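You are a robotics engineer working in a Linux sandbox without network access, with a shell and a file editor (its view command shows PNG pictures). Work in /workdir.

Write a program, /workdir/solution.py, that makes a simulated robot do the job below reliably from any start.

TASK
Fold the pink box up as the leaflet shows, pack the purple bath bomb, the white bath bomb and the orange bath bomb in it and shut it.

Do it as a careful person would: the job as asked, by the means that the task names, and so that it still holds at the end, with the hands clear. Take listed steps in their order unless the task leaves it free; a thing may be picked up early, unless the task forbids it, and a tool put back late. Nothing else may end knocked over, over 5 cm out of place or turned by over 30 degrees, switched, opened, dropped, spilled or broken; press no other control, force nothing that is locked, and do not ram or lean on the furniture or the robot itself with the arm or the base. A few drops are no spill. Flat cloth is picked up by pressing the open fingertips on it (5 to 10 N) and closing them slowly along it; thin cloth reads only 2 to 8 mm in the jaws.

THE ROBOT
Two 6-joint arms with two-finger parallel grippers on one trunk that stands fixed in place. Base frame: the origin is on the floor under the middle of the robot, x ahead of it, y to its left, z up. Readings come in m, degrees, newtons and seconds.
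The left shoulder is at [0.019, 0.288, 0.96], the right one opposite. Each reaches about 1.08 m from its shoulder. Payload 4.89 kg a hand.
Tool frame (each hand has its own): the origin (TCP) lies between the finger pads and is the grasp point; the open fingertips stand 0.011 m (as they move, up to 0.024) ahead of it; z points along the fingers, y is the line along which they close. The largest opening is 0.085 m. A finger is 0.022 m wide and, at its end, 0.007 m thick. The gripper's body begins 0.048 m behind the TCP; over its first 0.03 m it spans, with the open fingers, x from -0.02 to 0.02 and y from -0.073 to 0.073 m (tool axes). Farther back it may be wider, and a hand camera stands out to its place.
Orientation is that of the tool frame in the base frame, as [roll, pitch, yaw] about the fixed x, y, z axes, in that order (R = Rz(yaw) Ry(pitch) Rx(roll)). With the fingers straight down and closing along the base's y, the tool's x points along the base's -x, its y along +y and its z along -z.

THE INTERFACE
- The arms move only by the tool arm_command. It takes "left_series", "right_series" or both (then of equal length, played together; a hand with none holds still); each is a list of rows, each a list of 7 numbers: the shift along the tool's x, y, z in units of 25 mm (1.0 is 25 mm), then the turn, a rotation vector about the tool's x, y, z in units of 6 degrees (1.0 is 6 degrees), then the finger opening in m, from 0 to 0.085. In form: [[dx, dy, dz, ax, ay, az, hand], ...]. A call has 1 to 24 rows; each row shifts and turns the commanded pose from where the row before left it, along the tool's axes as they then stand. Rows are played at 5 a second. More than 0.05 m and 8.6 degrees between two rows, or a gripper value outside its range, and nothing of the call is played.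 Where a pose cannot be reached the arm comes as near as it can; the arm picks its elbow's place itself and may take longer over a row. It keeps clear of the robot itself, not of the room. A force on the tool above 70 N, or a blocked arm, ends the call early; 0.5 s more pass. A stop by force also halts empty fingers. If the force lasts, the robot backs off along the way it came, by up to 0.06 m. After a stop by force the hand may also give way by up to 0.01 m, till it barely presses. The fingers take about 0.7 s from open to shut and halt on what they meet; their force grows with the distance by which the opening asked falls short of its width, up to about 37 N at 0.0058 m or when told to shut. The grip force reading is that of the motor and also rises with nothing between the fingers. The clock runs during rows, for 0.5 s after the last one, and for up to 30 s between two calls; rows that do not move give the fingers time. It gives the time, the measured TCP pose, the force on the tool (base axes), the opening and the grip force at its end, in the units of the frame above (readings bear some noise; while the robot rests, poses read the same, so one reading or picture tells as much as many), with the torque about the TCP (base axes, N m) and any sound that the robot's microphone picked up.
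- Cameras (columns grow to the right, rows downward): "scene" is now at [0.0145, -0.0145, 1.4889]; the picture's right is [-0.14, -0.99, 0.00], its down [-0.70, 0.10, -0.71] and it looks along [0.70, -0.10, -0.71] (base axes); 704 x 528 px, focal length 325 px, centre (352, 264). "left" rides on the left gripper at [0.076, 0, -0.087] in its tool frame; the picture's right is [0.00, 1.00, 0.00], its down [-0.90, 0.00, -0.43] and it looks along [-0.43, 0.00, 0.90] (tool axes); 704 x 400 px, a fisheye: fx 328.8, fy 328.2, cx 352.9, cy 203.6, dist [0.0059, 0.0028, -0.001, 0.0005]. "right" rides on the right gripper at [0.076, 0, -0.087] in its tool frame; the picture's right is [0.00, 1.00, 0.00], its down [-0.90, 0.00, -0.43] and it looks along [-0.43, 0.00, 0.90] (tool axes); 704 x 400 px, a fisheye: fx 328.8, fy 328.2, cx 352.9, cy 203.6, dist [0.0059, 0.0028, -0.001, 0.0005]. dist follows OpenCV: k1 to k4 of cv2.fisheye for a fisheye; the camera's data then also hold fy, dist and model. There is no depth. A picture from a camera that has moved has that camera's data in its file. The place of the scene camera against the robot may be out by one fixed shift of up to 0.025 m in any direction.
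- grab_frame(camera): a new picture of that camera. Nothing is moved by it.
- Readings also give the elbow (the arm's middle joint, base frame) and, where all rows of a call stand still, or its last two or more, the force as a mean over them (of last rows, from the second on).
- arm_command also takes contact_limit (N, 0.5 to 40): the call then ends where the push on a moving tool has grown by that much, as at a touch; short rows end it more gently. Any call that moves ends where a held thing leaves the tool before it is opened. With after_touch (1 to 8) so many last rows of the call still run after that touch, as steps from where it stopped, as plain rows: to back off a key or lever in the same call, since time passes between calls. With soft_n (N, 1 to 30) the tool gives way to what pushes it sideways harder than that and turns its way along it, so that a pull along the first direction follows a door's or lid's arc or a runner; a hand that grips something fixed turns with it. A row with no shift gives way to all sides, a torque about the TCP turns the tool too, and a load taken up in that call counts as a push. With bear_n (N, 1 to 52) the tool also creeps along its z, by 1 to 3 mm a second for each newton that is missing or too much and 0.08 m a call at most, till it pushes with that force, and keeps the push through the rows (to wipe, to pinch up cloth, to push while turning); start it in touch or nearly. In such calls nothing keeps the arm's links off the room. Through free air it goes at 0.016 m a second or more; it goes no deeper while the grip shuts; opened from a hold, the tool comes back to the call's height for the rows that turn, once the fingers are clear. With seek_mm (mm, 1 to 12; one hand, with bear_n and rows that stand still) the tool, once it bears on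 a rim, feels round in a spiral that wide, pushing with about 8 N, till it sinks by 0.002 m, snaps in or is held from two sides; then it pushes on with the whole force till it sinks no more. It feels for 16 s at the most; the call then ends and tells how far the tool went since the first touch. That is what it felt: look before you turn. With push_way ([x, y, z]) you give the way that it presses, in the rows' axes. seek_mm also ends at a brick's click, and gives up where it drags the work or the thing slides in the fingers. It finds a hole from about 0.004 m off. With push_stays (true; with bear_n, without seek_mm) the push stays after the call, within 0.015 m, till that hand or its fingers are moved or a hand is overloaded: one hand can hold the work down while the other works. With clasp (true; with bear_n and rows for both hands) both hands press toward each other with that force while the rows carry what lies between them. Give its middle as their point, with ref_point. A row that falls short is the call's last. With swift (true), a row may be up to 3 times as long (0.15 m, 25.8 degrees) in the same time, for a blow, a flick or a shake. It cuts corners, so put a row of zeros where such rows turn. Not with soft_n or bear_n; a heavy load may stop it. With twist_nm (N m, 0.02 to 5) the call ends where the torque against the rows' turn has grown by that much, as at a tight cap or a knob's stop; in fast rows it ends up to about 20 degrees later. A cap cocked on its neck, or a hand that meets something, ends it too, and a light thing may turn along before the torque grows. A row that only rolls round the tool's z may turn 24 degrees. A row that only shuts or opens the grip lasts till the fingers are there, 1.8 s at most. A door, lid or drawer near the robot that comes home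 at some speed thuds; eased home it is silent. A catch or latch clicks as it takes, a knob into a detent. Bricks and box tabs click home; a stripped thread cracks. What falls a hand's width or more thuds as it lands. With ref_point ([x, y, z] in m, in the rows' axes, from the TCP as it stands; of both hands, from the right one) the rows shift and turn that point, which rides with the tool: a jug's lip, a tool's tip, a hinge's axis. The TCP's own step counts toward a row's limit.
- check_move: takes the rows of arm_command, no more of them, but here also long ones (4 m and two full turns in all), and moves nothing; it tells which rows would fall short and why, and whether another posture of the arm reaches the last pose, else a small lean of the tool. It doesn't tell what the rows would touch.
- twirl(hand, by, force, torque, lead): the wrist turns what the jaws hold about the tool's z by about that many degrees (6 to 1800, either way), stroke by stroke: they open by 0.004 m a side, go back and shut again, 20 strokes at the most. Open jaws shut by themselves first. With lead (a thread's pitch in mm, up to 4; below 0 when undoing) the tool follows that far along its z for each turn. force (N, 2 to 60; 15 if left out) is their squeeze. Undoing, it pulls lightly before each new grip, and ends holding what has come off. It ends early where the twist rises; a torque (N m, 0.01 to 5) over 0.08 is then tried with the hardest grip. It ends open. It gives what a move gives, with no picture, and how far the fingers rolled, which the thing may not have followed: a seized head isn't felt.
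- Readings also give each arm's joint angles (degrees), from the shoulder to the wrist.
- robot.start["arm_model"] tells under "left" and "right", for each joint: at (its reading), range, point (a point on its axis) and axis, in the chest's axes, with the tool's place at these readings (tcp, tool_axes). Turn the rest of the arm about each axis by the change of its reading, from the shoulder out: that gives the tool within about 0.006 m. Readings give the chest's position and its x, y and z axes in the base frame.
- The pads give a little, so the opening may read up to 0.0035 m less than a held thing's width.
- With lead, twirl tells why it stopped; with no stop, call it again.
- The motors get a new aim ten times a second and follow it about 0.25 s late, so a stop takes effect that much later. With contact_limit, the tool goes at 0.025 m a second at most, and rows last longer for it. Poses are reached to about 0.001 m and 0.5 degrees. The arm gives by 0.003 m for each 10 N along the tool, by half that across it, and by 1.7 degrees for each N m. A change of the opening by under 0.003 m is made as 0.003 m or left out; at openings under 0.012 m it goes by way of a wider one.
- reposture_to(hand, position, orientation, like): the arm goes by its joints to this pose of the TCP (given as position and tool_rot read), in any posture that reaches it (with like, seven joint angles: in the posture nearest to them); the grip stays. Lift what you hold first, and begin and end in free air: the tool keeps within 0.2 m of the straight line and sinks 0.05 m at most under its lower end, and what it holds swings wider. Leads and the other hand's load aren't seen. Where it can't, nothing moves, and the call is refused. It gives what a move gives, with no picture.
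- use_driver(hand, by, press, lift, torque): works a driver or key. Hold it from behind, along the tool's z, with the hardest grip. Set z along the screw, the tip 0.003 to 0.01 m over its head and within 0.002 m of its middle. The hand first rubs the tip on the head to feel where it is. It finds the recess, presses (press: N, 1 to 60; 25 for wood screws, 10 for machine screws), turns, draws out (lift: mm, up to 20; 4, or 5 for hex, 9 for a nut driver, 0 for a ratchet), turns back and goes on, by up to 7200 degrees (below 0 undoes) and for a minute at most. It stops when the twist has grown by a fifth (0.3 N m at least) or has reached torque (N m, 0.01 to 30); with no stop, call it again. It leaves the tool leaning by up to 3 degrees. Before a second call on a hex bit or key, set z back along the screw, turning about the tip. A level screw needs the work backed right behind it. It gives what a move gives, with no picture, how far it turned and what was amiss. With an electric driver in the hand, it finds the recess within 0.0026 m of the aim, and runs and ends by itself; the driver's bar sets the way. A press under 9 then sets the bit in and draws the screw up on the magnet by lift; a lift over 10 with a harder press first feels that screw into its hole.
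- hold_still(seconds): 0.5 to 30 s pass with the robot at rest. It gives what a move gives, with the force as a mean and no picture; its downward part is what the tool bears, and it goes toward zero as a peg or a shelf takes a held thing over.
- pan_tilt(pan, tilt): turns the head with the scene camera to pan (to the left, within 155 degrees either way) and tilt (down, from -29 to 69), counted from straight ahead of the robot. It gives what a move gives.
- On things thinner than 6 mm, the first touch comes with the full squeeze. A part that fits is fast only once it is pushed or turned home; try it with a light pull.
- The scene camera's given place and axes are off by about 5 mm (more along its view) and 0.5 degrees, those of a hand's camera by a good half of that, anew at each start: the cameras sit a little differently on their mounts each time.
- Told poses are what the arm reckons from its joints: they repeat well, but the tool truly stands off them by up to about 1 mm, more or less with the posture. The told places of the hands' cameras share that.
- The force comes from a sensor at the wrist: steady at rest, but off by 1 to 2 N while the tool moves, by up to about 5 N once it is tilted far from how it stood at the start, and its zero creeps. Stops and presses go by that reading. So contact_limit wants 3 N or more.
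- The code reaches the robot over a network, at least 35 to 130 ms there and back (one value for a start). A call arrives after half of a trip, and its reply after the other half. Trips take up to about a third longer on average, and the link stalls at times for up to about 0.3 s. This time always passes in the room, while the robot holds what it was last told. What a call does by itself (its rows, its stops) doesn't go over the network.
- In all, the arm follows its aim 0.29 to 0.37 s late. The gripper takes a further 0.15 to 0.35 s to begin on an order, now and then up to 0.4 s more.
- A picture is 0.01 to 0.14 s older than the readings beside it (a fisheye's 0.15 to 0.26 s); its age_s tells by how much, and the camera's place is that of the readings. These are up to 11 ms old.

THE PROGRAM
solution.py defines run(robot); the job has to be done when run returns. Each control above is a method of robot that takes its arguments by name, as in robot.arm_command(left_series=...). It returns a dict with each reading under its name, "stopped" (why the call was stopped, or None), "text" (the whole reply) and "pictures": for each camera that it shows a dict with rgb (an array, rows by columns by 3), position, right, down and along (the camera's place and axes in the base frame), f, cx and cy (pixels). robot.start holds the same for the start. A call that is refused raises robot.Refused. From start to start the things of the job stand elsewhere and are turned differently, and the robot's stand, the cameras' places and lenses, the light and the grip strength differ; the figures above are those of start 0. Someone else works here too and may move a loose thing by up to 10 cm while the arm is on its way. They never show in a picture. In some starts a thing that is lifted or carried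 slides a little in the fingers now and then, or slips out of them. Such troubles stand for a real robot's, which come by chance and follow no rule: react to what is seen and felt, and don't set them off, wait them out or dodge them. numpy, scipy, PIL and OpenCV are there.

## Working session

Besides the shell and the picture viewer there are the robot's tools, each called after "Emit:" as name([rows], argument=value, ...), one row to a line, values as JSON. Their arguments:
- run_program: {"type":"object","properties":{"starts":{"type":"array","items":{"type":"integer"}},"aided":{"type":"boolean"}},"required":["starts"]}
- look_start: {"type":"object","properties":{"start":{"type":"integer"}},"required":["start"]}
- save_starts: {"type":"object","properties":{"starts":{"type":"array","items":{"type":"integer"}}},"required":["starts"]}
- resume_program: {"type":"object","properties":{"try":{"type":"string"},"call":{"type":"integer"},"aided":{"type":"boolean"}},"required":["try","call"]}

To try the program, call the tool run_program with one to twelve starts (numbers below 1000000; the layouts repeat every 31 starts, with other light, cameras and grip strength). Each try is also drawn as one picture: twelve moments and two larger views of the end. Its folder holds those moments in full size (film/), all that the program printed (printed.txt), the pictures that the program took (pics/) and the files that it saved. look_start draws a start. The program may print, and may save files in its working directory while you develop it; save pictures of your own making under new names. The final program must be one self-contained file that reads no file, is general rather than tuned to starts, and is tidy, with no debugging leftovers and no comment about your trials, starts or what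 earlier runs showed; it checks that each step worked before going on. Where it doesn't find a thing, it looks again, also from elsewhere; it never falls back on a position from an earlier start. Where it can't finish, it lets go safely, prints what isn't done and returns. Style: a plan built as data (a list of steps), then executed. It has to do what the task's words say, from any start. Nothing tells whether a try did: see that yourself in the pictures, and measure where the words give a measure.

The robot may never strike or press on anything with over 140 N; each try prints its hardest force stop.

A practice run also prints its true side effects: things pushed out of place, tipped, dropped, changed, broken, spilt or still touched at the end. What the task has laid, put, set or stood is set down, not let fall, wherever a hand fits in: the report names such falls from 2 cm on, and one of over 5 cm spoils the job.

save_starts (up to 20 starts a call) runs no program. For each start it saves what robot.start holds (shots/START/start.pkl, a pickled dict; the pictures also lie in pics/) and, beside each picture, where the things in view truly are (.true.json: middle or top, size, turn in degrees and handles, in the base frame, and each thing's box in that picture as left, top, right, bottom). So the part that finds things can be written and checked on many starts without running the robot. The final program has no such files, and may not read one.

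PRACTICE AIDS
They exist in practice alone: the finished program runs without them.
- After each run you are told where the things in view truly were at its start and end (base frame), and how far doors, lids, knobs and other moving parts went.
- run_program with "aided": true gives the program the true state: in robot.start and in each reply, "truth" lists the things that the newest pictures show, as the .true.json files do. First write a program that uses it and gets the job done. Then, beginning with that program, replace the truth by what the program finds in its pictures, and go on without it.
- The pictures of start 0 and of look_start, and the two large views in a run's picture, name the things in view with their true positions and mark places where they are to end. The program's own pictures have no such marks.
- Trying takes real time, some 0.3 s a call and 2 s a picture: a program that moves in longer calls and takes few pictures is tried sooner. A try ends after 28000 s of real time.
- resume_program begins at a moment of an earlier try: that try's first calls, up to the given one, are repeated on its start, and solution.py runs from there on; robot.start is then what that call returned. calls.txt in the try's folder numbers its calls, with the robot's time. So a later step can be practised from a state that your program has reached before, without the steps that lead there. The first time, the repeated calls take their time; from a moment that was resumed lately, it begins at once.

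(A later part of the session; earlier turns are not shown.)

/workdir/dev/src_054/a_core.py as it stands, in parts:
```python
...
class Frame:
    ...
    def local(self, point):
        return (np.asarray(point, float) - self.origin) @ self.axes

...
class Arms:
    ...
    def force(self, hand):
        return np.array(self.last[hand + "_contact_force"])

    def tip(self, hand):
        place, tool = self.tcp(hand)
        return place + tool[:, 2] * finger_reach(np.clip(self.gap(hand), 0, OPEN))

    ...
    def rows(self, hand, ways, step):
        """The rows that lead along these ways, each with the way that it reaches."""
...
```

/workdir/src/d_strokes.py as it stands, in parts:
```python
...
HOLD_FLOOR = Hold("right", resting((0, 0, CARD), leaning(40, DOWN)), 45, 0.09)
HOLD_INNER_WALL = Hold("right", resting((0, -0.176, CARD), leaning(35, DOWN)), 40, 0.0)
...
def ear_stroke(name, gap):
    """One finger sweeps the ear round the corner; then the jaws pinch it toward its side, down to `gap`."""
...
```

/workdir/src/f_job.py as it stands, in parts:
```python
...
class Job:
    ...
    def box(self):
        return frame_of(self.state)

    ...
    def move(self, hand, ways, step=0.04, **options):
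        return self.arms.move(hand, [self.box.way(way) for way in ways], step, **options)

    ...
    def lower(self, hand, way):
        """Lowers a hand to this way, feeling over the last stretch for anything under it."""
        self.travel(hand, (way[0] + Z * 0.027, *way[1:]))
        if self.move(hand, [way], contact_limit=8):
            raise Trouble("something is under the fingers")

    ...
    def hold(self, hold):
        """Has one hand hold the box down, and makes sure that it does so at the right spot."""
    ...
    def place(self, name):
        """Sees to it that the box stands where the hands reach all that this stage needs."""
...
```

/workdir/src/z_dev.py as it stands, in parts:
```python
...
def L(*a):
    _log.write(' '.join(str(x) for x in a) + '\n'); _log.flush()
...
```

```bash
cd /workdir; ./sm 59 | grep -v "see left BAD"; cat src/z_dev.py
```

```text
#### 059_start38 Stopped: the pictures of the blank do not agree. Not done: find the blank and the bath bombs, fold up the near
   0  (call 0) !! Trouble the pictures of the blank do not agree
   0  (call 21) !! Trouble the pictures of the blank do not agree
   0  (call 41) !! Trouble the pictures of the blank do not agree
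   0  (call 61) !! Trouble the pictures of the blank do not agree
   0  (call 81) !! Trouble the pictures of the blank do not agree
   211s == end real 370s {'nw': 0.0, 'fw': 0.0, 'flap': 0.0, 'nbe': 0.0, 'BW': 0.0, 'lid': -0.0}
#### 059_start41 The box is folded, packed and shut.
   1  (call 22)  * slide to [0.6942 0.148  0.7397] 0.0
   668s == end real 1003s {'ns': 89.5, 'nw': 87.9, 'nbe': 89.9, 'fbe': 89.9, 'BW': 90.4, 'lid': 92.1}
#### 059_start42 The box is folded, packed and shut.
   1  (call 22)  * slide to [0.6977 0.0669 0.7394] 0.0
   1  (call 22)  * slide to [0.6977 0.0669 0.7394] 0.0
   5  (call 90) !! Trouble stopped in row 12 (right hand): the force on the tool passed its limit at 70 N (the readings are from after the stop); the commanded pose i
   726s == end real 1085s {'nbe': 89.9, 'BW': 90.4}
#### 059_start43 The box is folded, packed and shut.
   1  (call 22)  * slide to [0.757  0.0761 0.7398] 0.3
   1  (call 22)  * slide to [0.757  0.0761 0.7398] 0.3
   685s == end real 1036s {'nbe': 89.8, 'BW': 90.3}
#### 059_start44 The box is folded, packed and shut.
   9  (call 123)  * drag to [0.7358 0.0908 0.7396] 0.0
   645s == end real 976s {'nbe': 89.9, 'BW': 90.4}
#### 059_start45 The box is folded, packed and shut.
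   1  (call 22)  * slide to [0.7436 0.0476 0.7397] -0.0
   1  (call 22)  * slide to [0.7436 0.0476 0.7397] 0.0
   1  (call 22)  * slide to [0.7436 0.0476 0.7397] -0.0
   9  (call 153) !! Retry the near wing slipped off the finger
   10 (call 184) !! Retry the far wing slipped off the finger
   724s == end real 1114s {'nbe': 89.8, 'BW': 90.3}
#### 059_start46 The box is folded, packed and shut.
   9  (call 125)  * drag to [0.7376 0.0867 0.7393] 0.2
   664s == end real 1028s {'ns': 89.5, 'nw': 87.9, 'nbe': 90.0, 'fbe': 89.9, 'BW': 90.4, 'lid': 92.2}
#### 059_start47 The box is folded, packed and shut.
   1  (call 22)  * slide to [0.7158 0.1181 0.7397] -0.0
   9  (call 136) !! Retry the near wing slipped off the finger
   685s == end real 1048s {'ns': 89.5, 'nw': 87.9, 'nbe': 89.9, 'fbe': 89.9, 'BW': 90.4, 'lid': 92.1}
#### 059_start49 The box is folded, packed and shut.
   1  (call 22)  * slide to [0.7316 0.0497 0.7393] -0.2
   1  (call 22)  * slide to [0.7316 0.0497 0.7393] -0.2
   695s == end real 1087s {'nbe': 89.9, 'BW': 90.3}
#### 059_start50 Stopped: the pictures of the blank do not agree. Not done: find the blank and the bath bombs, fold up the near
   0  (call 0) !! Trouble the pictures of the blank do not agree
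   0  (call 21) !! Trouble the pictures of the blank do not agree
   0  (call 41) !! Trouble the pictures of the blank do not agree
   0  (call 61) !! Trouble the pictures of the blank do not agree
   0  (call 81) !! Trouble the pictures of the blank do not agree
   215s == end real 370s {'ns': 0.0, 'nw': 0.0, 'nbe': 0.0, 'nfe': -0.0, 'BW': 0.0}
#### 059_start51 The box is folded, packed and shut.
   1  (call 22)  * slide to [0.6917 0.13   0.7398] -5.0
   1  (call 22)  * slide to [0.6917 0.13   0.7398] -5.0
   1  (call 22)  * slide to [0.6917 0.13   0.7398] -5.0
   713s == end real 1030s {'ns': 89.5, 'nw': 87.9, 'nbe': 90.0, 'fbe': 90.0, 'BW': 90.5, 'lid': 92.3}
#### 059_start52 The box is folded, packed and shut.
   1  (call 22)  * slide to [0.6991 0.1407 0.7398] -0.3
   9  (call 132) !! Retry the near wing slipped off the finger
   10 (call 167) !! Retry the far wing slipped off the finger
   690s == end real 1032s {'ns': 89.5, 'nw': 87.9, 'nbe': 89.8, 'fbe': 89.8, 'BW': 90.3, 'lid': 92.2}

# ================= development overlay
import sys, pickle, time, traceback
np.set_printoptions(precision=4, suppress=True, linewidth=200)
_log = open('log.txt', 'w')
def L(*a):
    _log.write(' '.join(str(x) for x in a) + '\n'); _log.flush()
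DEV = dict(job=None, calls=0, T={}, seen=[], pics=[], strict=STRICT, t0=time.time())
TN = {'near side': 'left side', 'far side': 'right side', 'near wing': 'left lid wing', 'far wing': 'right lid wing', 'flap': 'lid flap',
      **{f'{w} {e} ear': f"{'left' if w == 'near' else 'right'} {e} ear" for w in ('near', 'far') for e in ('back', 'front')},
      **{n: n for n in ('front wall', 'wall top', 'inner wall', 'back wall', 'lid')}}
AB = {n: ''.join(w[0] for w in n.split()) if ' ' in n else n for n in PANELS}
AB.update({'front wall': 'FW', 'back wall': 'BW'})
def _v(a, k=1000, d=1): return '[' + ' '.join(f'{x * k:.{d}f}' for x in a) + ']'
def _note(r):
    t = r.get('truth')
    if t:
        if isinstance(t, dict): t = t.get('things', t)
        for k in t: DEV['T'][k['name']] = k
        DEV['seen'] = [k['name'] for k in t]
def true_angles():
    return {n: DEV['T']['pink box ' + t]['now'] for n, t in TN.items() if 'pink box ' + t in DEV['seen']}
def true_frame():
    T = DEV['T']
    if 'pink box' not in DEV['seen']: return None
    b = T['pink box']; A = [(0, 0)]; B = [b['centre'][:2]]; ta = true_angles()
    loc = {'back wall': (0, .0866), 'front wall': (0, -.0865), 'left side': (-.0815, 0), 'right side': (.0815, 0)}
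    if abs(ta.get('back wall', 9)) < 2:
        loc['lid'] = (0, .1377)
        if abs(ta.get('lid', 9)) < 2: loc['lid flap'] = (0, .3008)
    for k, v in loc.items():
        if 'pink box ' + k in DEV['seen']: A.append(v); B.append(T['pink box ' + k]['pivot'][:2])
    A = np.array(A); B = np.array(B); yaw = b['yaw']
    if len(A) > 2:
        a = A - A.mean(0); bb = B - B.mean(0); yaw = np.degrees(np.arctan2((a[:, 0] * bb[:, 1] - a[:, 1] * bb[:, 0]).sum(), (a * bb).sum()))
    return Frame(*(B.mean(0) - rot(Z, yaw)[:2, :2] @ A.mean(0)), 0.74, yaw)
class Spy:
    def __init__(s, r): s._r = r; s.start = r.start; s.Refused = r.Refused; s.prev = {}
    def __getattr__(s, name):
        f = getattr(s._r, name)
        def call(**kw):
            r = f(**kw); DEV['calls'] += 1; _note(r); job = DEV['job']
            if name in ('arm_command', 'hold_still') and job:
                fr = sys._getframe(1); names = []
                while fr and fr.f_code.co_name != 'carry_out':
                    if fr.f_code.co_name not in ('play', 'move', 'shift', 'wrapped'): names.append(fr.f_code.co_name)
                    fr = fr.f_back
                job.arms.last = r; o = ''
                for h in [h for h in HANDS if h + '_series' in kw or r['stopped']] or HANDS:
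                    tip = job.arms.tip(h)
                    o += f" {h[0]}{_v(job.box.local(tip))} F{_v(job.box.axes.T @ job.arms.force(h), 1)} g{job.arms.gap(h) * 1000:.0f}"
                ta = true_angles(); ch = {AB[n]: round(a) for n, a in ta.items() if abs(a - s.prev.get(n, 0)) > 0.9}
                s.prev.update({n: a for n, a in ta.items() if AB[n] in ch})
                tf = true_frame(); d = job.box.local(tf.origin) if tf else None
                if tf and (np.linalg.norm(d[:2]) > 0.002 or abs(wrap(tf.yaw - job.box.yaw)) > 0.8): o += f" box{_v(d[:2])}{wrap(tf.yaw - job.box.yaw):.1f}"
                ex = [x[:160] for x in r['text'].split('\n') if x and not x.startswith(('time_s', 'left_', 'right_', 'chest', 'head pan', 'left joints', 'right joints'))]
                L(f"  {DEV['calls']} {r['time_s']:.0f}s {'<'.join(names[:2])}{o}", ' '.join(f'{k}:{v}' for k, v in ch.items()), *ex)
            return r
        return call
def _wrap(name, after=None, before=None):
    f = getattr(Job, name)
    def wrapped(self, *a, **k):
        if before: before(self, *a, **k)
        t = time.process_time(); r = f(self, *a, **k); DEV['dt'] = time.process_time() - t
        if after: after(self, r, *a, **k)
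        return r
    setattr(Job, name, wrapped)
def _cmp(job, tag):
    tf, ta = true_frame(), true_angles(); o = f"@({job.state['x']:.3f},{job.state['y']:.3f},{job.state['z']:.4f},{job.state['yaw']:.1f})"
    if tf: o += f" err{_v(tf.local(job.box.origin))}{wrap(job.box.yaw - tf.yaw):.2f}"
    L(f" * {tag} {o}", ' '.join(f"{AB[n]}:{job.state[n]:.0f}" + (f"/{ta[n]:.0f}" if n in ta and abs(ta[n] - job.state[n]) > 1 else '') for n in TN if abs(job.state[n]) > 1 or abs(ta.get(n, 0)) > 2), f"cpu{DEV['dt']:.1f}")
def _pic(job, p, cam):
    tf = true_frame()
    DEV['pics'].append(dict(call=DEV['calls'], cam=cam, last={k: v for k, v in job.arms.last.items() if k not in ('pictures', 'truth')}, data={k: v for k, v in p.data.items() if k != 'rgb'},
                            png=cv2.imencode('.png', p.data['rgb'])[1], state=dict(job.state), bombs={c: tuple(b) for c, b in job.bombs.items()}, carrying=job.carrying,
                            angles=true_angles(), frame=tf and (*tf.origin, tf.yaw), truth={n: DEV['T'][n] for n in DEV['seen'] if 'bomb' in n}))
_wrap('picture', _pic)
_misfit = misfit
def misfit(p, s):
    DEV['mis'] = _misfit(p, s); return DEV['mis']
def _seen(job, r, p, loose=False):
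    _cmp(job, f"see {p.camera} {'ok' if r else 'BAD'} mis{DEV['mis']:.3f}")
_wrap('see_box', _seen, lambda job, *a, **k: DEV['pics'][-1].update(searches=job.shapes))
def _bombs(job, *a):
    o = ''
    for c, b in job.bombs.items():
        t = DEV['T'].get(c + ' bath bomb'); o += f" {c[0]}{_v(job.box.local(b.middle)[:2], d=0)}{'' if b.whole else 'part'}"
        if t: o += f"e{_v((b.middle - t['centre'])[:2], d=0)}" + (f"tilt{t['tilt']}" if t['tilt'] else '')
    L(' * bombs' + o)
_wrap('see_bombs', lambda job, r, *a: r and _bombs(job)); _wrap('overview', _bombs)
def _surv(job, r):
    _cmp(job, 'survey'); L(' * mounts', *[_v([job.state[k] for k in mount(c)][:3]) + _v([job.state[k] for k in mount(c)][3:], 1, 3) for c in CAMERA_SPREADS], 'table', job.table.frame.origin, job.table.frame.yaw, np.round(job.table.ends, 2))
_wrap('survey', _surv)
_wrap('slide', before=lambda job, g: L(' * slide to', g.origin, round(g.yaw, 1)))
_wrap('drag', before=lambda job, g: L(' * drag to', g.origin, round(g.yaw, 1)))
_wrap('recover', before=lambda job: L(' * recover'))
_wrap('pick', before=lambda job, c, g: L(f' * pick {c} az{g.azimuth:.0f} lean{g.lean} w{g.width * 1000:.0f}'))
_wrap('carry', before=lambda job, c, g, goal: L(f' * carry to {_v(job.box.local(goal.middle))} az{goal.azimuth - job.box.yaw:.0f}'))
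def _save(job, index):
    d = {k: v for k, v in job.__dict__.items() if k not in ('robot', 'arms', 'stages', 'table', 'held', 'bombs')}
    d['table'] = job.table and dict(job.table.__dict__, frame=(*job.table.frame.origin, job.table.frame.yaw))
    d['held'] = next((k for k, v in globals().items() if k.startswith('HOLD_') and v is job.held), None)
    d['bombs'] = {c: tuple(b) for c, b in job.bombs.items()}; d['aim'] = dict(job.arms.aim); d['index'] = index; d['calls'] = DEV['calls']; d['model'] = job.robot.start['arm_model']
    DEV.setdefault('saves', {})[DEV['calls']] = pickle.loads(pickle.dumps(d))
def _load(job, d):
    d = dict(d); job.arms.aim = d.pop('aim'); DEV['calls'] = d.pop('calls'); index = d.pop('index'); job.robot.start = dict(job.robot.start, arm_model=d.pop('model'))
    t = d.pop('table')
    if t: job.table = Table.__new__(Table); job.table.__dict__.update(t, frame=Frame(*t['frame']))
    h = d.pop('held'); job.held = h and globals()[h]; job.bombs = {c: Bomb(*b) for c, b in d.pop('bombs').items()}
    job.__dict__.update(d); return index
class Halt(Exception): pass
def _step(i, step):
    def action(job, *a):
        _save(job, i); L(f"== {i} {step.title} (call {DEV['calls']}, real {time.time() - DEV['t0']:.0f}s)")
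        if STOP is not None and i >= STOP: raise Halt
        try: getattr(Job, step.action.__name__)(job, *a)
        except Exception as e:
            L('!! ' + type(e).__name__, e)
            if not isinstance(e, (Trouble, Halt)): L(traceback.format_exc()[-900:])
            if DEV['strict'] and not isinstance(e, Retry): raise Halt
            raise
    return step._replace(action=action)
_run, _init = run, Job.__init__
def run(robot):
    global PLAN
    _note(robot.start); spy = Spy(robot); PLAN = [_step(i, s) for i, s in enumerate(PLAN)]
    saved = RESUME and pickle.loads(__import__('zlib').decompress(__import__('base64').b85decode(RESUME)))
    if saved: PLAN = PLAN[saved['index']:]
    def init(job, r):
        _init(job, r); DEV['job'] = job
        if saved: _load(job, saved)
    Job.__init__ = init
    try: _run(spy)
    except Halt: pass
    except Exception: L(traceback.format_exc()); raise
    finally:
        L(f"== end real {time.time() - DEV['t0']:.0f}s", {AB[n]: a for n, a in true_angles().items()})
        pickle.dump(dict(pics=DEV['pics'], saves=DEV.get('saves'), model=spy.start.get('arm_model')), open('dev.pkl', 'wb'))
```

```bash
cd /workdir; ./lg 059_start42 88 108 | cut -c1-330; grep -n "" runs/059_start42/calls.txt | sed -n 96,100p | cut -c1-250; for s in 41 43 45 51; do ./lg 059_start$s | grep -A7 "== 5" | cut -c1-200; done
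```

```text
#### /workdir/runs/059_start42
  88 226s fold_ear<action l[-71.6 118.0 90.4] F[0.8 0.2 0.5] g34 nbe:88
  89 230s view<look l[10.8 90.1 181.6] F[0.1 0.1 0.1] g0
 * see left ok mis0.000 @(0.699,0.068,0.7394,0.4) err[-0.5 0.3 -0.6]0.20 ns:87 fs:87 nbe:88 nfe:-14/-15 fbe:85 ffe:-14/-13 cpu0.5
== 5 fold in the far front ear (call 90, real 395s)
  91 233s travel<park l[-136.7 292.8 360.8] F[0.4 -0.5 0.0] g0
  92 235s release<hold r[-2.7 -2.4 13.4] F[-3.0 0.6 0.1] g0
  93 237s travel<press r[-0.7 -176.9 74.6] F[-2.2 0.8 -0.1] g0
  94 240s press<hold r[-0.7 -175.3 12.4] F[-2.5 0.5 0.0] g0
  95 242s press<hold r[-0.6 -175.4 4.3] F[-11.4 0.4 35.9] g0
  96 243s press<hold r[-0.6 -175.4 4.4] F[-6.9 1.2 39.5] g0
  97 246s view<look l[9.7 0.3 181.0] F[0.3 0.3 0.3] g0
 * see left ok mis0.000 @(0.697,0.066,0.7394,0.2) err[-1.0 -0.8 -0.6]0.05 ns:87 fs:87 nbe:87/88 nfe:-15 fbe:85/86 ffe:-14/-13 cpu0.3
  99 250s travel<travel l[146.6 -117.3 40.3] F[0.9 0.7 1.0] g12
  100 252s lower<fold_ear l[146.4 -117.6 12.1] F[0.8 0.6 0.6] g12
  101 256s fold_ear<action l[94.2 -124.9 18.4] F[1.6 -0.4 1.1] g60 fs:92 ffe:65
  102 259s fold_ear<action l[70.3 -63.3 21.4] F[6.1 -3.4 0.5] g35 ffe:140
  103 265s fold_ear<action l[75.1 -61.8 22.5] F[3.2 0.9 2.6] g21 box[-2.0 1.2]0.8 ffe:158
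  104 268s fold_ear<action l[69.5 -110.3 46.1] F[1.3 0.7 0.0] g35 r[1.6 -174.1 5.3] F[-3.3 0.1 5.1] g0 box[-2.6 0.8]1.1 fs:88 ffe:91 stopped in row 12 (right hand): the force on the tool passed its limit at 70 N (the readings are from after the stop); the commanded pose is now the measured on
!! Trouble stopped in row 12 (right hand): the force on the tool passed its limit at 70 N (the readings are from after the stop)
 * recover
  105 272s travel<park l[-137.7 293.7 360.3] F[0.7 -0.4 -0.2] g0 box[-2.2 1.2]1.0
  106 275s travel<park r[-140.5 -422.7 360.4] F[-0.5 0.1 0.0] g0 box[-2.6 1.0]0.9
 * bombs p[76 -276]e[-6 2] w[262 -222]e[-1 0] o[-36 -271]e[0 -0]
  108 280s view<look l[12.0 51.3 182.4] F[0.6 -0.0 0.3] g0
 * see left ok mis0.000 @(0.694,0.067,0.7394,1.3) err[-0.7 -0.3 -0.6]0.06 ns:87 fs:87 nbe:87/88 nfe:-14/-15 fbe:85 ffe:91 cpu0.5
 * bombs p[75 -274]e[-7 4] w[261 -224]e[-1 0] o[-37 -267]e[0 3]
96:96 242.7 s arm_command
97:97 245.8 s arm_command
98:98 245.9 s grab_frame
99:99 249.8 s arm_command
100:100 251.6 s arm_command
== 5 fold in the far front ear (call 79, real 342s)
  80 207s travel<park l[-126.2 217.9 371.4] F[-0.0 -0.2 -0.1] g0
  81 208s release<hold r[-2.2 -1.7 12.5] F[-1.2 2.4 0.8] g0
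  82 210s travel<press r[-0.4 -176.0 74.7] F[-1.5 2.4 1.6] g0
  83 213s press<hold r[0.1 -175.9 11.7] F[-1.1 2.0 1.1] g0
  84 215s press<hold r[0.1 -175.8 3.9] F[-11.0 1.9 34.5] g0
  85 216s press<hold r[0.0 -175.8 3.9] F[-3.1 2.6 39.5] g0
  86 219s view<look l[11.7 0.4 181.1] F[-0.6 -0.0 -0.2] g0
== 5 fold in the far front ear (call 93, real 408s)
  94 242s travel<park l[-188.8 289.0 346.3] F[0.4 -0.4 -1.2] g0
  95 243s release<hold r[-2.1 -2.6 11.3] F[-0.3 0.2 -0.1] g0 box[-0.7 -2.9]-0.1
  96 246s travel<press r[-0.4 -176.1 74.9] F[-0.5 0.6 0.9] g0 box[-0.7 -2.9]-0.1
  97 249s press<hold r[0.2 -176.3 12.0] F[-0.5 0.4 1.0] g0 box[-0.7 -2.9]-0.1
  98 251s press<hold r[0.6 -176.0 3.4] F[-11.6 -2.3 33.3] g0 box[-0.5 -2.9]-0.1
  99 252s press<hold r[0.7 -176.0 3.4] F[-2.6 2.8 37.2] g0 box[-0.5 -2.9]-0.1
  100 255s view<look l[9.3 -0.4 181.1] F[-0.7 -0.1 -0.4] g0 box[-0.5 -2.9]-0.0
== 5 fold in the far front ear (call 101, real 418s)
  102 246s travel<park l[-193.9 308.4 314.3] F[0.2 -0.1 -0.3] g0
  103 247s release<hold r[-2.9 -0.3 11.6] F[2.2 0.0 0.1] g0
  104 250s travel<press r[-0.4 -175.8 75.0] F[1.7 -0.2 0.8] g0
  105 253s press<hold r[0.0 -175.9 11.8] F[2.4 -0.9 0.7] g0
  106 254s press<hold r[0.4 -175.9 4.3] F[-7.6 -0.2 34.2] g0
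  107 255s press<hold r[0.4 -175.9 4.3] F[-0.6 -1.1 39.0] g0
  108 258s view<look l[11.3 1.4 179.1] F[0.1 0.0 -0.5] g0
== 5 fold in the far front ear (call 100, real 406s)
  101 249s travel<park l[-146.7 220.2 329.8] F[0.3 -0.1 -0.6] g0
  102 250s release<hold r[-1.6 -3.1 12.7] F[0.2 -0.8 -1.3] g0
  103 252s travel<press r[-0.1 -176.3 75.0] F[-0.4 0.1 -1.4] g0 box[-2.0 -0.4]-0.2
  104 256s press<hold r[0.3 -176.4 11.7] F[-0.2 -0.6 -0.5] g0 box[-2.0 -0.4]-0.2
  105 257s press<hold r[-0.1 -175.8 3.8] F[-8.3 -1.7 32.9] g0
  106 258s press<hold r[-0.1 -175.8 3.8] F[-4.3 -0.1 38.8] g0
  107 261s view<look l[11.5 0.4 182.3] F[-0.1 0.6 -0.1] g0
```

```bash
cd /workdir; ls runs/059_start42 runs/059_start42/film; grep -h "70 N" runs/05[3-9]*/log.txt | grep -v '^!!' | cut -c1-260; grep -l "70 N" runs/0[45]*/log.txt
```

```text
runs/059_start42:
calls.txt
dev.pkl
film
film.png
log.txt
pics
printed.txt
solution.py

runs/059_start42/film:
00_0s.png
01_21s.png
02_60s.png
03_85s.png
04_112s.png
05_180s.png
06_230s.png
07_310s.png
08_386s.png
09_481s.png
10_665s.png
11_726s.png
  104 268s fold_ear<action l[69.5 -110.3 46.1] F[1.3 0.7 0.0] g35 r[1.6 -174.1 5.3] F[-3.3 0.1 5.1] g0 box[-2.6 0.8]1.1 fs:88 ffe:91 stops so far: 1, the hardest at 70 N stopped in row 12 (right hand): the force on the tool passed its limit at 70 N (the readin
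  105 272s travel<park l[-137.7 293.7 360.3] F[0.7 -0.4 -0.2] g0 box[-2.2 1.2]1.0  stops so far: 1, the hardest at 70 N
  106 275s travel<park r[-140.5 -422.7 360.4] F[-0.5 0.1 0.0] g0 box[-2.6 1.0]0.9  stops so far: 1, the hardest at 70 N
  108 280s view<look l[12.0 51.3 182.4] F[0.6 -0.0 0.3] g0  stops so far: 1, the hardest at 70 N
  110 283s travel<park l[-127.3 296.1 360.5] F[0.3 -0.4 0.3] g0  stops so far: 1, the hardest at 70 N
  111 286s travel<press r[-1.3 -176.7 73.2] F[-2.7 0.4 0.8] g0  stops so far: 1, the hardest at 70 N
  112 289s press<hold r[0.3 -176.7 12.6] F[-2.1 0.2 0.1] g0  stops so far: 1, the hardest at 70 N
  113 291s press<hold r[1.0 -176.8 4.6] F[-13.6 -2.2 35.8] g0  stops so far: 1, the hardest at 70 N
  114 292s press<hold r[1.0 -176.8 4.6] F[-1.0 2.0 38.4] g0  stops so far: 1, the hardest at 70 N
  115 296s view<look l[10.7 0.7 180.8] F[0.1 -0.1 0.4] g0  stops so far: 1, the hardest at 70 N
  117 300s travel<travel l[146.8 -117.5 40.0] F[0.9 0.4 0.9] g12  stops so far: 1, the hardest at 70 N
  118 302s lower<fold_ear l[146.3 -118.1 13.2] F[0.9 0.1 0.5] g12  stops so far: 1, the hardest at 70 N
  119 306s fold_ear<action l[93.6 -124.8 19.5] F[1.0 0.4 0.3] g60  stops so far: 1, the hardest at 70 N
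  120 310s fold_ear<action l[70.0 -63.3 22.8] F[3.9 -2.2 0.5] g35 fs:92 ffe:141 stops so far: 1, the hardest at 70 N
  121 316s fold_ear<action l[74.6 -61.8 23.9] F[2.7 1.3 2.6] g20 box[-2.7 0.5]1.1 ffe:159 stops so far: 1, the hardest at 70 N
  122 320s fold_ear<action l[71.8 -117.8 89.6] F[0.9 0.4 -0.2] g34 box[-2.7 0.7]1.1 fs:88 ffe:95 stops so far: 1, the hardest at 70 N
  123 323s view<look l[10.6 -0.4 181.6] F[0.4 -0.7 0.1] g0 box[-2.7 0.7]1.0  stops so far: 1, the hardest at 70 N
  125 327s travel<travel l[-147.1 -118.4 40.4] F[0.9 0.2 0.7] g12  stops so far: 1, the hardest at 70 N
  126 329s lower<fold_ear l[-145.2 -117.8 12.8] F[0.8 0.2 0.8] g12  stops so far: 1, the hardest at 70 N
  127 333s fold_ear<action l[-93.6 -125.4 19.2] F[0.3 -1.3 2.0] g60 ns:92 nfe:49 stops so far: 1, the hardest at 70 N
  128 338s fold_ear<action l[-67.9 -63.2 21.8] F[0.1 -1.1 0.0] g34 ns:86 nfe:140 stops so far: 1, the hardest at 70 N
  129 344s fold_ear<action l[-73.1 -62.9 22.0] F[0.8 -0.4 0.9] g20 ns:89 nfe:155 stops so far: 1, the hardest at 70 N
  130 347s fold_ear<action l[-70.9 -118.0 90.6] F[0.6 0.3 0.2] g34 nfe:90 stops so far: 1, the hardest at 70 N
  131 351s view<look l[12.1 -0.4 180.9] F[0.6 -0.7 0.3] g0  stops so far: 1, the hardest at 70 N
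  133 354s travel<park l[-119.6 298.6 361.2] F[0.6 -0.6 0.0] g0  stops so far: 1, the hardest at 70 N
  134 356s release<hold r[-1.9 -177.1 16.8] F[-2.5 1.2 -0.2] g0  stops so far: 1, the hardest at 70 N
  135 359s travel<park r[-146.3 -422.1 361.0] F[-1.1 0.2 0.5] g0  stops so far: 1, the hardest at 70 N
  136 362s travel<press l[0.3 20.1 73.9] F[1.0 0.5 0.9] g0  stops so far: 1, the hardest at 70 N
  137 366s press<hold l[-0.1 19.9 12.1] F[1.1 0.5 0.8] g0  stops so far: 1, the hardest at 70 N
  138 368s press<hold l[0.4 19.7 4.0] F[-9.4 1.4 39.4] g0  stops so far: 1, the hardest at 70 N
  139 368s press<hold l[0.4 19.8 4.0] F[-2.3 0.2 44.6] g0  stops so far: 1, the hardest at 70 N
  140 373s view<look r[10.5 -109.6 181.5] F[-0.8 0.3 0.1] g0  stops so far: 1, the hardest at 70 N
  142 375s travel<travel r[0.5 -205.0 31.1] F[-0.9 0.1 0.1] g0  stops so far: 1, the hardest at 70 N
  143 376s lower<meet_edge r[-0.2 -204.2 4.1] F[-0.3 0.5 0.2] g0  stops so far: 1, the hardest at 70 N
  144 378s meet_edge<prise r[0.2 -204.3 0.5] F[-2.8 0.4 4.0] g0  stops so far: 1, the hardest at 70 N
  145 379s meet_edge<prise r[0.2 -197.4 0.3] F[-1.6 -10.4 3.1] g0  stops so far: 1, the hardest at 70 N
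  146 382s prise<prise_open r[0.8 -169.9 43.6] F[-1.5 -10.4 13.2] g0 box[0.5 2.6]-0.2 wt:7 iw:55 stops so far: 1, the hardest at 70 N
  147 384s prise<prise_open r[0.0 -183.9 47.7] F[-0.8 0.1 -0.8] g0 box[0.5 2.6]-0.2 wt:0 iw:24 stops so far: 1, the hardest at 70 N
  148 386s view<look r[10.8 -109.5 181.4] F[-0.8 0.1 0.1] g0  stops so far: 1, the hardest at 70 N
  150 390s travel<travel r[-0.1 -215.3 56.8] F[-1.4 0.1 -0.2] g0  stops so far: 1, the hardest at 70 N
  151 392s lock_front<action r[-0.8 -188.7 5.7] F[-1.8 -2.1 0.9] g0 wt:3 iw:30 stops so far: 1, the hardest at 70 N
  152 397s lock_front<action r[0.1 -61.3 71.2] F[0.5 -1.7 3.3] g0 FW:91 wt:14 iw:54 stops so far: 1, the hardest at 70 N
  153 402s lock_front<action r[30.1 -53.3 50.3] F[-1.5 3.8 1.3] g70 ffe:89 FW:88 wt:11 iw:127 stops so far: 1, the hardest at 70 N
  154 404s lock_front<action r[31.0 -68.1 43.0] F[0.2 20.0 -4.6] g70 fs:90 FW:91 wt:26 iw:134 stops so far: 1, the hardest at 70 N
  155 409s lock_front<action r[31.8 -76.5 34.6] F[-3.4 17.1 34.9] g74 ns:90 FW:90 wt:83 iw:96 heard: click, click stops so far: 1, the hardest at 70 N
  156 411s lock_front<action l[0.6 18.6 5.2] F[-1.3 1.7 6.7] g0 r[33.0 -68.3 45.2] F[0.2 0.5 -0.8] g70  stops so far: 1, the hardest at 70 N stopped in row 6 (right hand): the held thing left the tool; the commanded pose is now the measured one
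  157 412s lock_front<action l[1.2 18.6 4.2] F[0.0 -3.8 48.6] g0  stops so far: 1, the hardest at 70 N
  158 414s lock_front<action r[30.6 -45.7 57.9] F[0.3 -0.5 -0.9] g70  stops so far: 1, the hardest at 70 N
  159 417s view<look r[9.8 -109.8 181.6] F[-0.6 -0.3 0.1] g0  stops so far: 1, the hardest at 70 N
  161 420s travel<park r[-148.8 -419.3 361.8] F[-0.1 0.2 -0.2] g0  stops so far: 1, the hardest at 70 N
  162 422s release<hold l[-3.4 21.9 11.7] F[0.8 0.5 0.4] g0 box[-2.1 1.7]-0.2  stops so far: 1, the hardest at 70 N
  163 425s travel<park l[-119.5 298.2 361.4] F[0.4 -0.6 0.0] g0 box[-1.8 1.5]-0.1  stops so far: 1, the hardest at 70 N
  164 429s travel<press r[1.2 189.2 71.2] F[-2.5 0.2 0.5] g0 box[-2.1 1.7]-0.2  stops so far: 1, the hardest at 70 N
  165 433s press<hold r[-0.2 190.0 12.6] F[-1.8 0.5 0.0] g0 box[-2.1 1.7]-0.2  stops so far: 1, the hardest at 70 N
  166 435s press<hold r[0.3 190.3 3.8] F[-11.2 -4.5 29.6] g0 box[-1.7 2.0]-0.2  stops so far: 1, the hardest at 70 N
  167 436s press<hold r[0.2 190.3 3.8] F[-3.0 1.4 36.6] g0 box[-1.7 2.0]-0.2  stops so far: 1, the hardest at 70 N
  168 440s view<look l[9.3 218.6 181.2] F[-0.0 -0.3 0.5] g0 box[-1.7 2.0]-0.2  stops so far: 1, the hardest at 70 N
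  170 444s travel<travel l[-132.1 224.3 33.9] F[0.9 0.1 0.5] g0  stops so far: 1, the hardest at 70 N
  171 445s lower<meet_edge l[-131.9 224.5 6.4] F[0.5 0.1 0.6] g0  stops so far: 1, the hardest at 70 N
  172 447s meet_edge<prise l[-131.8 224.8 1.1] F[0.8 -0.0 0.8] g0  stops so far: 1, the hardest at 70 N
  173 449s meet_edge<prise l[-124.6 225.5 1.3] F[-9.9 1.9 3.9] g0  stops so far: 1, the hardest at 70 N
  174 450s meet_edge<prise l[-124.6 225.5 1.3] F[-11.8 1.9 4.7] g0  stops so far: 1, the hardest at 70 N
  175 453s prise<fold l[-100.2 225.4 36.4] F[-19.5 0.8 21.1] g0 box[1.1 -1.2]-0.8 nw:56 stops so far: 1, the hardest at 70 N
  176 456s prise<fold l[-108.3 223.7 45.4] F[0.8 0.3 0.4] g0 box[1.1 -1.2]-0.8 nw:25 stops so far: 1, the hardest at 70 N
  177 457s fold<action l[-133.6 223.8 35.8] F[1.0 0.1 0.8] g0 box[-2.2 -0.1]-0.8  stops so far: 1, the hardest at 70 N
  178 460s fold<action l[-82.1 223.9 36.6] F[-3.0 0.8 2.0] g0 box[-2.7 -1.1]-1.4 nw:97 stops so far: 1, the hardest at 70 N
  179 463s fold<action l[-139.1 224.4 92.2] F[0.4 -0.0 -0.3] g0 box[-2.7 -1.1]-1.4 nw:48 stops so far: 1, the hardest at 70 N
  180 466s view<look l[11.2 218.9 180.8] F[0.2 -0.2 0.1] g0 box[-2.7 -1.1]-1.4  stops so far: 1, the hardest at 70 N
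  182 471s travel<travel l[131.1 224.9 33.4] F[0.9 0.2 0.5] g0  stops so far: 1, the hardest at 70 N
  183 473s lower<meet_edge l[131.8 224.0 7.2] F[0.7 0.1 0.6] g0  stops so far: 1, the hardest at 70 N
  184 474s meet_edge<prise l[131.8 224.5 3.0] F[0.6 -0.5 1.8] g0  stops so far: 1, the hardest at 70 N
  185 475s meet_edge<prise l[124.2 224.8 3.0] F[10.8 0.6 2.8] g0  stops so far: 1, the hardest at 70 N
  186 476s meet_edge<prise l[122.9 225.4 2.9] F[12.6 0.4 2.2] g0  stops so far: 1, the hardest at 70 N
  187 477s meet_edge<prise l[122.2 225.5 2.9] F[14.6 2.0 2.1] g0  stops so far: 1, the hardest at 70 N
  188 481s prise<fold l[101.8 226.5 36.0] F[18.2 3.1 14.7] g0 fw:52 stops so far: 1, the hardest at 70 N
  189 482s prise<fold l[109.2 224.0 46.6] F[0.4 0.2 0.3] g0 fw:23 stops so far: 1, the hardest at 70 N
  190 483s fold<action l[133.5 224.2 36.7] F[0.5 0.1 0.2] g0 box[3.7 -0.5]0.7  stops so far: 1, the hardest at 70 N
  191 488s fold<action l[54.2 224.3 19.2] F[1.4 0.8 5.0] g0 box[3.7 -0.5]0.7 fw:152 stops so far: 1, the hardest at 70 N
  192 499s wait<fold l[54.1 224.3 18.8] F[1.6 0.7 4.1] g0 r[2.2 187.9 3.9] F[-5.8 -2.6 37.1] g0 box[3.7 -0.5]0.7 fw:154 stops so far: 1, the hardest at 70 N
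  193 502s fold<action l[113.9 224.2 93.0] F[0.6 0.1 0.1] g0 box[3.7 -0.5]0.7 fw:92 stops so far: 1, the hardest at 70 N
  194 505s view<look l[11.0 220.2 181.7] F[0.3 -0.2 0.2] g0 box[3.7 -0.3]0.7  stops so far: 1, the hardest at 70 N
  196 508s travel<travel l[-1.0 356.0 30.9] F[0.2 -0.6 0.5] g0  stops so far: 1, the hardest at 70 N
  197 510s lower<meet_edge l[0.4 355.9 4.2] F[0.1 -0.5 0.5] g0  stops so far: 1, the hardest at 70 N
  198 511s meet_edge<prise l[0.5 355.4 -0.1] F[-1.6 0.2 3.8] g0  stops so far: 1, the hardest at 70 N
  199 512s meet_edge<prise l[0.4 348.1 0.1] F[-1.7 7.9 3.5] g0  stops so far: 1, the hardest at 70 N
  200 513s meet_edge<prise l[0.4 347.3 0.1] F[0.8 12.5 3.1] g0  stops so far: 1, the hardest at 70 N
  201 517s prise<fold l[0.4 323.6 36.9] F[-2.4 12.7 17.6] g0 flap:62 stops so far: 1, the hardest at 70 N
  202 518s prise<fold l[0.3 331.8 42.9] F[-0.0 -0.6 -0.1] g0 flap:28 stops so far: 1, the hardest at 70 N
  203 519s fold<action l[-0.0 357.2 34.1] F[0.3 -0.7 0.1] g0  stops so far: 1, the hardest at 70 N
  204 524s fold<action l[0.6 274.7 10.7] F[-0.8 0.5 3.5] g0 flap:164 stops so far: 1, the hardest at 70 N
  205 535s wait<fold l[0.6 275.4 10.3] F[1.4 -0.3 3.4] g0 r[2.1 187.4 3.9] F[-4.7 -2.9 37.0] g0  stops so far: 1, the hardest at 70 N
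  206 538s fold<action l[-0.1 337.5 89.8] F[-0.0 -0.5 -0.1] g0 flap:99 stops so far: 1, the hardest at 70 N
  207 541s view<look l[11.9 220.3 181.5] F[-0.0 -0.2 0.1] g0  stops so far: 1, the hardest at 70 N
  209 544s travel<park l[-117.4 296.9 360.3] F[0.3 -0.3 0.0] g0  stops so far: 1, the hardest at 70 N
  210 548s travel<park r[-143.5 -422.0 363.4] F[-0.3 0.7 -0.6] g0 box[-1.1 -2.2]-0.4  stops so far: 1, the hardest at 70 N
  211 551s view<find r[104.3 -270.7 111.9] F[0.4 0.7 -1.0] g0 box[-1.1 -2.1]-0.1  stops so far: 1, the hardest at 70 N
  213 554s travel<pick r[71.2 -280.3 37.4] F[0.2 0.3 0.3] g64 box[-1.0 -2.2]-0.2  stops so far: 1, the hardest at 70 N
  214 556s pick<pack r[71.4 -280.4 5.9] F[-0.4 -0.3 -0.1] g64 box[-1.0 -2.2]-0.2  stops so far: 1, the hardest at 70 N
  215 558s pick<pack r[71.4 -280.3 3.8] F[-0.3 -0.2 0.1] g53 box[-1.0 -2.2]-0.2  stops so far: 1, the hardest at 70 N
  216 560s carry<pack r[50.1 -149.0 41.7] F[-0.1 0.2 -1.2] g53 box[-0.9 -2.2]-0.3  stops so far: 1, the hardest at 70 N
  217 563s carry<pack r[26.7 -8.4 72.0] F[-0.4 -0.3 -0.8] g53 box[-0.9 -2.2]-0.3  stops so far: 1, the hardest at 70 N
  219 567s set_down<pack l[-116.2 299.9 359.5] F[0.1 -0.3 0.5] g0 r[27.7 -6.0 6.8] F[0.1 0.6 0.7] g53  stops so far: 1, the hardest at 70 N stopped in row 2 (right hand): the force on the tool changed by as much as was asked; the commanded pose now lies on the
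  220 569s set_down<pack r[27.6 -6.0 8.7] F[0.1 0.4 0.4] g62  stops so far: 1, the hardest at 70 N
  221 570s set_down<pack r[27.1 -6.3 38.4] F[-0.2 -0.1 0.0] g62  stops so far: 1, the hardest at 70 N
  222 573s view<look r[9.5 19.2 181.0] F[0.0 0.2 -0.3] g0  stops so far: 1, the hardest at 70 N
  224 576s view<find r[260.3 -224.8 114.0] F[0.6 0.5 -0.6] g0  stops so far: 1, the hardest at 70 N
  226 578s view<find r[260.3 -227.0 115.6] F[0.4 0.7 -0.3] g0  stops so far: 1, the hardest at 70 N
  228 580s travel<pick r[268.0 -224.7 39.6] F[0.7 -0.0 -0.7] g60  stops so far: 1, the hardest at 70 N
  229 581s pick<set_aside r[267.7 -224.6 8.2] F[0.5 0.2 -0.3] g60  stops so far: 1, the hardest at 70 N
  230 584s pick<set_aside r[268.3 -224.2 6.4] F[0.4 0.4 -0.5] g48  stops so far: 1, the hardest at 70 N
  231 586s carry<set_aside r[195.0 -225.2 44.6] F[0.1 0.7 -0.6] g48  stops so far: 1, the hardest at 70 N
  232 588s set_down<set_aside l[-116.2 299.5 359.5] F[-0.0 -0.3 0.2] g0 r[195.9 -224.9 6.6] F[0.3 -0.0 0.6] g48  stops so far: 1, the hardest at 70 N stopped in row 2 (right hand): the force on the tool changed by as much as was asked; the commanded pose now l
  233 590s set_down<set_aside r[195.5 -225.1 8.2] F[0.1 0.1 -0.4] g57  stops so far: 1, the hardest at 70 N
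  234 592s set_down<set_aside r[194.5 -225.5 38.3] F[-0.1 0.3 -0.2] g57  stops so far: 1, the hardest at 70 N
  235 594s view<find r[205.1 -223.5 114.9] F[0.7 -0.3 0.0] g0  stops so far: 1, the hardest at 70 N
  237 596s travel<pick r[192.3 -225.4 36.4] F[-0.1 0.0 -0.1] g59  stops so far: 1, the hardest at 70 N
  238 598s pick<pack r[192.2 -225.4 6.0] F[0.0 0.3 0.1] g59  stops so far: 1, the hardest at 70 N
  239 600s pick<pack r[192.2 -226.3 3.8] F[-0.2 0.4 -0.2] g48  stops so far: 1, the hardest at 70 N
  240 603s carry<pack r[125.7 -130.8 41.6] F[0.1 -0.4 -0.6] g48  stops so far: 1, the hardest at 70 N
  241 606s carry<pack r[0.0 49.9 71.5] F[0.2 -0.1 0.3] g48  stops so far: 1, the hardest at 70 N
  243 611s set_down<pack l[-116.6 300.4 359.5] F[0.3 -0.2 -0.1] g0 r[0.4 51.3 6.6] F[-0.2 -0.1 1.6] g48  stops so far: 1, the hardest at 70 N stopped in row 2 (right hand): the force on the tool changed by as much as was asked; the commanded pose now lies on t
  244 613s set_down<pack r[0.4 51.2 8.3] F[-0.5 0.2 0.1] g57  stops so far: 1, the hardest at 70 N
  245 614s set_down<pack r[0.4 51.4 38.5] F[-0.3 0.4 -0.4] g57  stops so far: 1, the hardest at 70 N
  246 618s view<look r[10.5 20.6 181.2] F[-0.3 0.6 -0.2] g0  stops so far: 1, the hardest at 70 N
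  248 622s view<find r[-8.0 -258.4 112.4] F[0.0 0.6 -0.3] g0  stops so far: 1, the hardest at 70 N
  250 624s travel<pick r[-34.4 -267.3 36.1] F[-0.7 0.0 0.3] g54  stops so far: 1, the hardest at 70 N
  251 626s pick<pack r[-34.0 -269.0 5.6] F[-0.4 -0.1 0.6] g54  stops so far: 1, the hardest at 70 N
  252 628s pick<pack r[-34.0 -268.9 3.9] F[-0.1 -0.1 0.9] g43  stops so far: 1, the hardest at 70 N
  253 631s carry<pack r[-37.3 -148.7 41.3] F[-0.3 0.4 -0.8] g43  stops so far: 1, the hardest at 70 N
  254 634s carry<pack r[-41.7 -15.7 71.0] F[-0.6 -0.2 -0.6] g43  stops so far: 1, the hardest at 70 N
  256 638s set_down<pack l[-116.4 299.2 359.5] F[0.6 -0.3 0.2] g0 r[-41.7 -15.9 6.8] F[-0.6 0.4 1.1] g43  stops so far: 1, the hardest at 70 N stopped in row 2 (right hand): the force on the tool changed by as much as was asked; the commanded pose now lies on 
  257 640s set_down<pack r[-41.7 -15.9 8.3] F[-1.0 0.1 -0.1] g52  stops so far: 1, the hardest at 70 N
  258 641s set_down<pack r[-41.6 -16.1 37.9] F[-0.1 0.4 -0.5] g52  stops so far: 1, the hardest at 70 N
  259 644s view<look r[10.5 19.3 181.2] F[-1.0 -0.1 -0.3] g0  stops so far: 1, the hardest at 70 N
  261 648s travel<press r[0.2 -92.9 74.8] F[-0.6 0.0 0.3] g0  stops so far: 1, the hardest at 70 N
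  262 649s press<hold r[0.4 -93.6 57.2] F[-1.1 0.3 0.0] g0  stops so far: 1, the hardest at 70 N
  263 651s press<hold r[0.6 -92.5 52.1] F[-6.2 -0.9 27.2] g0  stops so far: 1, the hardest at 70 N
  264 652s press<hold r[0.7 -93.4 51.9] F[-3.7 -0.5 29.5] g0  stops so far: 1, the hardest at 70 N
  265 654s view<look l[10.1 160.0 181.8] F[0.1 0.1 0.6] g0  stops so far: 1, the hardest at 70 N
  267 658s travel<travel l[-0.7 319.0 30.2] F[0.1 -0.0 0.7] g0  stops so far: 1, the hardest at 70 N
  268 660s lower<meet_edge l[0.1 319.3 3.9] F[0.1 -0.2 0.4] g0  stops so far: 1, the hardest at 70 N
  269 661s meet_edge<prise l[-0.1 319.1 0.0] F[-1.4 -0.3 3.1] g0  stops so far: 1, the hardest at 70 N
  270 663s meet_edge<prise l[0.1 311.9 0.0] F[0.1 7.8 4.1] g0  stops so far: 1, the hardest at 70 N
  271 665s prise<prise_open l[0.4 273.9 103.7] F[-1.5 9.0 5.8] g0 flap:101 lid:39 stops so far: 1, the hardest at 70 N
  272 666s prise<prise_open l[0.2 297.5 86.8] F[-0.0 -0.9 0.3] g0 flap:99 lid:8 stops so far: 1, the hardest at 70 N
  273 670s view<look l[10.5 159.5 181.2] F[0.1 0.1 0.1] g0  stops so far: 1, the hardest at 70 N
  275 676s travel<travel l[-48.4 324.4 40.7] F[1.0 0.4 0.7] g0  stops so far: 1, the hardest at 70 N
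  276 677s tuck_lid<shut l[-47.5 290.7 8.5] F[1.0 1.7 0.7] g0 FW:90 lid:15 stops so far: 1, the hardest at 70 N
  277 683s tuck_lid<shut l[-55.7 66.1 166.2] F[1.5 1.4 0.8] g20 lid:36 stops so far: 1, the hardest at 70 N
  278 688s tuck_lid<shut l[-61.4 35.9 159.6] F[-3.6 2.5 -1.4] g40 nw:104 lid:30 stops so far: 1, the hardest at 70 N
  279 692s tuck_lid<shut l[-57.2 -25.8 102.4] F[-1.3 2.7 -1.0] g40 nbe:90 lid:58 stops so far: 1, the hardest at 70 N
  280 696s tuck_lid<shut l[-45.5 -27.9 95.2] F[0.4 1.4 1.5] g0 ns:89 nw:87 lid:70 stops so far: 1, the hardest at 70 N
  281 698s release<shut r[-1.1 -94.0 67.2] F[-1.2 -0.1 0.1] g0 FW:90 stops so far: 1, the hardest at 70 N
  282 700s shut<action r[-1.5 -213.6 97.2] F[-1.5 0.3 -0.3] g0 BW:90 stops so far: 1, the hardest at 70 N
  283 703s shut<action l[-45.4 -37.0 48.3] F[-1.4 0.4 8.6] g0 fw:90 lid:92 stops so far: 1, the hardest at 70 N
  284 714s wait<shut l[-45.2 -37.2 48.2] F[-0.9 -0.1 8.4] g0 r[-1.6 -213.5 97.3] F[-1.2 0.2 -0.3] g0 flap:100 stops so far: 1, the hardest at 70 N
  285 715s shut<action l[-45.3 -36.1 64.6] F[0.1 -0.2 0.1] g0  stops so far: 1, the hardest at 70 N
  286 718s travel<park r[-141.4 -420.1 360.9] F[-0.2 0.2 -0.5] g0 flap:98 stops so far: 1, the hardest at 70 N
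  287 722s view<look l[12.9 -49.6 181.0] F[-0.2 -0.5 -0.1] g0  stops so far: 1, the hardest at 70 N
  289 726s travel<park l[-117.9 299.8 361.3] F[0.6 -0.6 0.1] g0  stops so far: 1, the hardest at 70 N
runs/050_start8/log.txt
runs/059_start42/log.txt
```

```bash
cd /workdir; cat > dev/x_leave.py <<'E'
def fold_ear(self, name):
    self.place("tray")
    self.hold(HOLD_FLOOR if "back" in name else HOLD_INNER_WALL)
    sweep, squeeze, leave = ear_stroke(name, 0.02 - self.deeper[name])
    self.lower("left", sweep[0])
    self.move("left", sweep[1:8], 0.005, contact_limit=14)
    self.move("left", sweep[8:], 0.008)
    self.move("left", squeeze, 0.015)
    for row, way in self.arms.rows("left", leave, 0.008):
        r = self.robot.arm_command(left_series=[row]); self.arms.last = r
        L('     right F', self.box.axes.T @ self.arms.force('right'), self.box.local(self.arms.tip('right')), r['right_joint angles'], r['left_elbow'], r['right_elbow'])
    raise Halt
Job.fold_ear = fold_ear
E
./build resume=059_start42:90 extra=dev/x_leave.py
```

```text
1882 lines 266356 bytes
```

Emit:
resume_program(try="059_start42", call=90, aided=true)

```text
start 42: the program ran to its end; ended at 409 s after 159 calls; force stops 20, the hardest at 80 N; side effects: none; picture: runs/060_start42/film.png
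truly, at the start (base frame, m): pink box middle [0.748, 0.088, 0.741], turned -6.0 degrees; purple bath bomb middle [0.782, -0.209, 0.75], turned -96.0 degrees; pink box inside top [0.748, 0.089, 0.743], turned -6.0 degrees; white bath bomb middle [0.961, -0.151, 0.751], turned 79.0 degrees; orange bath bomb middle [0.663, -0.204, 0.75], turned -48.0 degrees; pink box left back ear middle [0.654, 0.21, 0.741], turned to 0.0 degrees (shut 90.0, open 0.0); pink box left lid wing middle [0.676, 0.32, 0.741], turned to 0.0 degrees (shut 90.0, open 0.0); pink box left side middle [0.641, 0.099, 0.741], turned to -0.0 degrees (shut 90.0, open 0.0); pink box back wall middle [0.76, 0.199, 0.741], turned to -0.0 degrees (shut 90.0, open 0.0); pink box lid middle [0.772, 0.306, 0.741], turned to 0.0 degrees (shut 90.0, open 0.0); pink box lid flap middle [0.783, 0.408, 0.741], turned to 0.0 degrees (shut 90.0, open 0.0); pink box right lid wing middle [0.868, 0.299, 0.741], turned to 0.0 degrees (shut 90.0, open 0.0); pink box right back ear middle [0.866, 0.187, 0.741], turned to 0.0 degrees (shut 90.0, open 0.0); pink box left front ear middle [0.629, -0.012, 0.741], turned to -0.0 degrees (shut 90.0, open 0.0); pink box right side middle [0.854, 0.076, 0.741], turned to -0.0 degrees (shut 90.0, open 0.0); pink box front wall middle [0.736, -0.024, 0.741], turned to -0.0 degrees (shut 90.0, open 0.0)
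truly, at the end (base frame, m): pink box middle [0.368, 0.152, 0.051], turned 62.0 degrees; purple bath bomb middle [0.782, -0.209, 0.75], turned -96.0 degrees; pink box inside top [0.37, 0.151, 0.049], turned 62.0 degrees; white bath bomb middle [0.961, -0.151, 0.751], turned 79.0 degrees; orange bath bomb middle [0.663, -0.204, 0.75], turned -48.0 degrees
truly, parts that move: pink box left back ear turns from 90 (shut) to 0 (open) degrees: 0 at the start, -32.8 to 152.1 on the way, 87.9 at the end; pink box left lid wing turns from 90 (shut) to 0 (open) degrees: 0 at the start, 0 to 0.3 on the way, 0.2 at the end; pink box left side turns from 90 (shut) to 0 (open) degrees: -0 at the start, -0 to 147.9 on the way, 86.9 at the end; pink box back wall turns from 90 (shut) to 0 (open) degrees: -0 at the start, -0.3 to 0.3 on the way, -0 at the end; pink box lid turns from 90 (shut) to 0 (open) degrees: 0 at the start, -0.3 to 0.1 on the way, -0 at the end; pink box lid flap turns from 90 (shut) to 0 (open) degrees: 0 at the start, 0 to 0.3 on the way, 0.3 at the end; pink box right lid wing turns from 90 (shut) to 0 (open) degrees: 0 at the start, 0 to 0.2 on the way, 0.2 at the end; pink box right back ear turns from 90 (shut) to 0 (open) degrees: 0 at the start, -27.9 to 148.2 on the way, 85.7 at the end
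```

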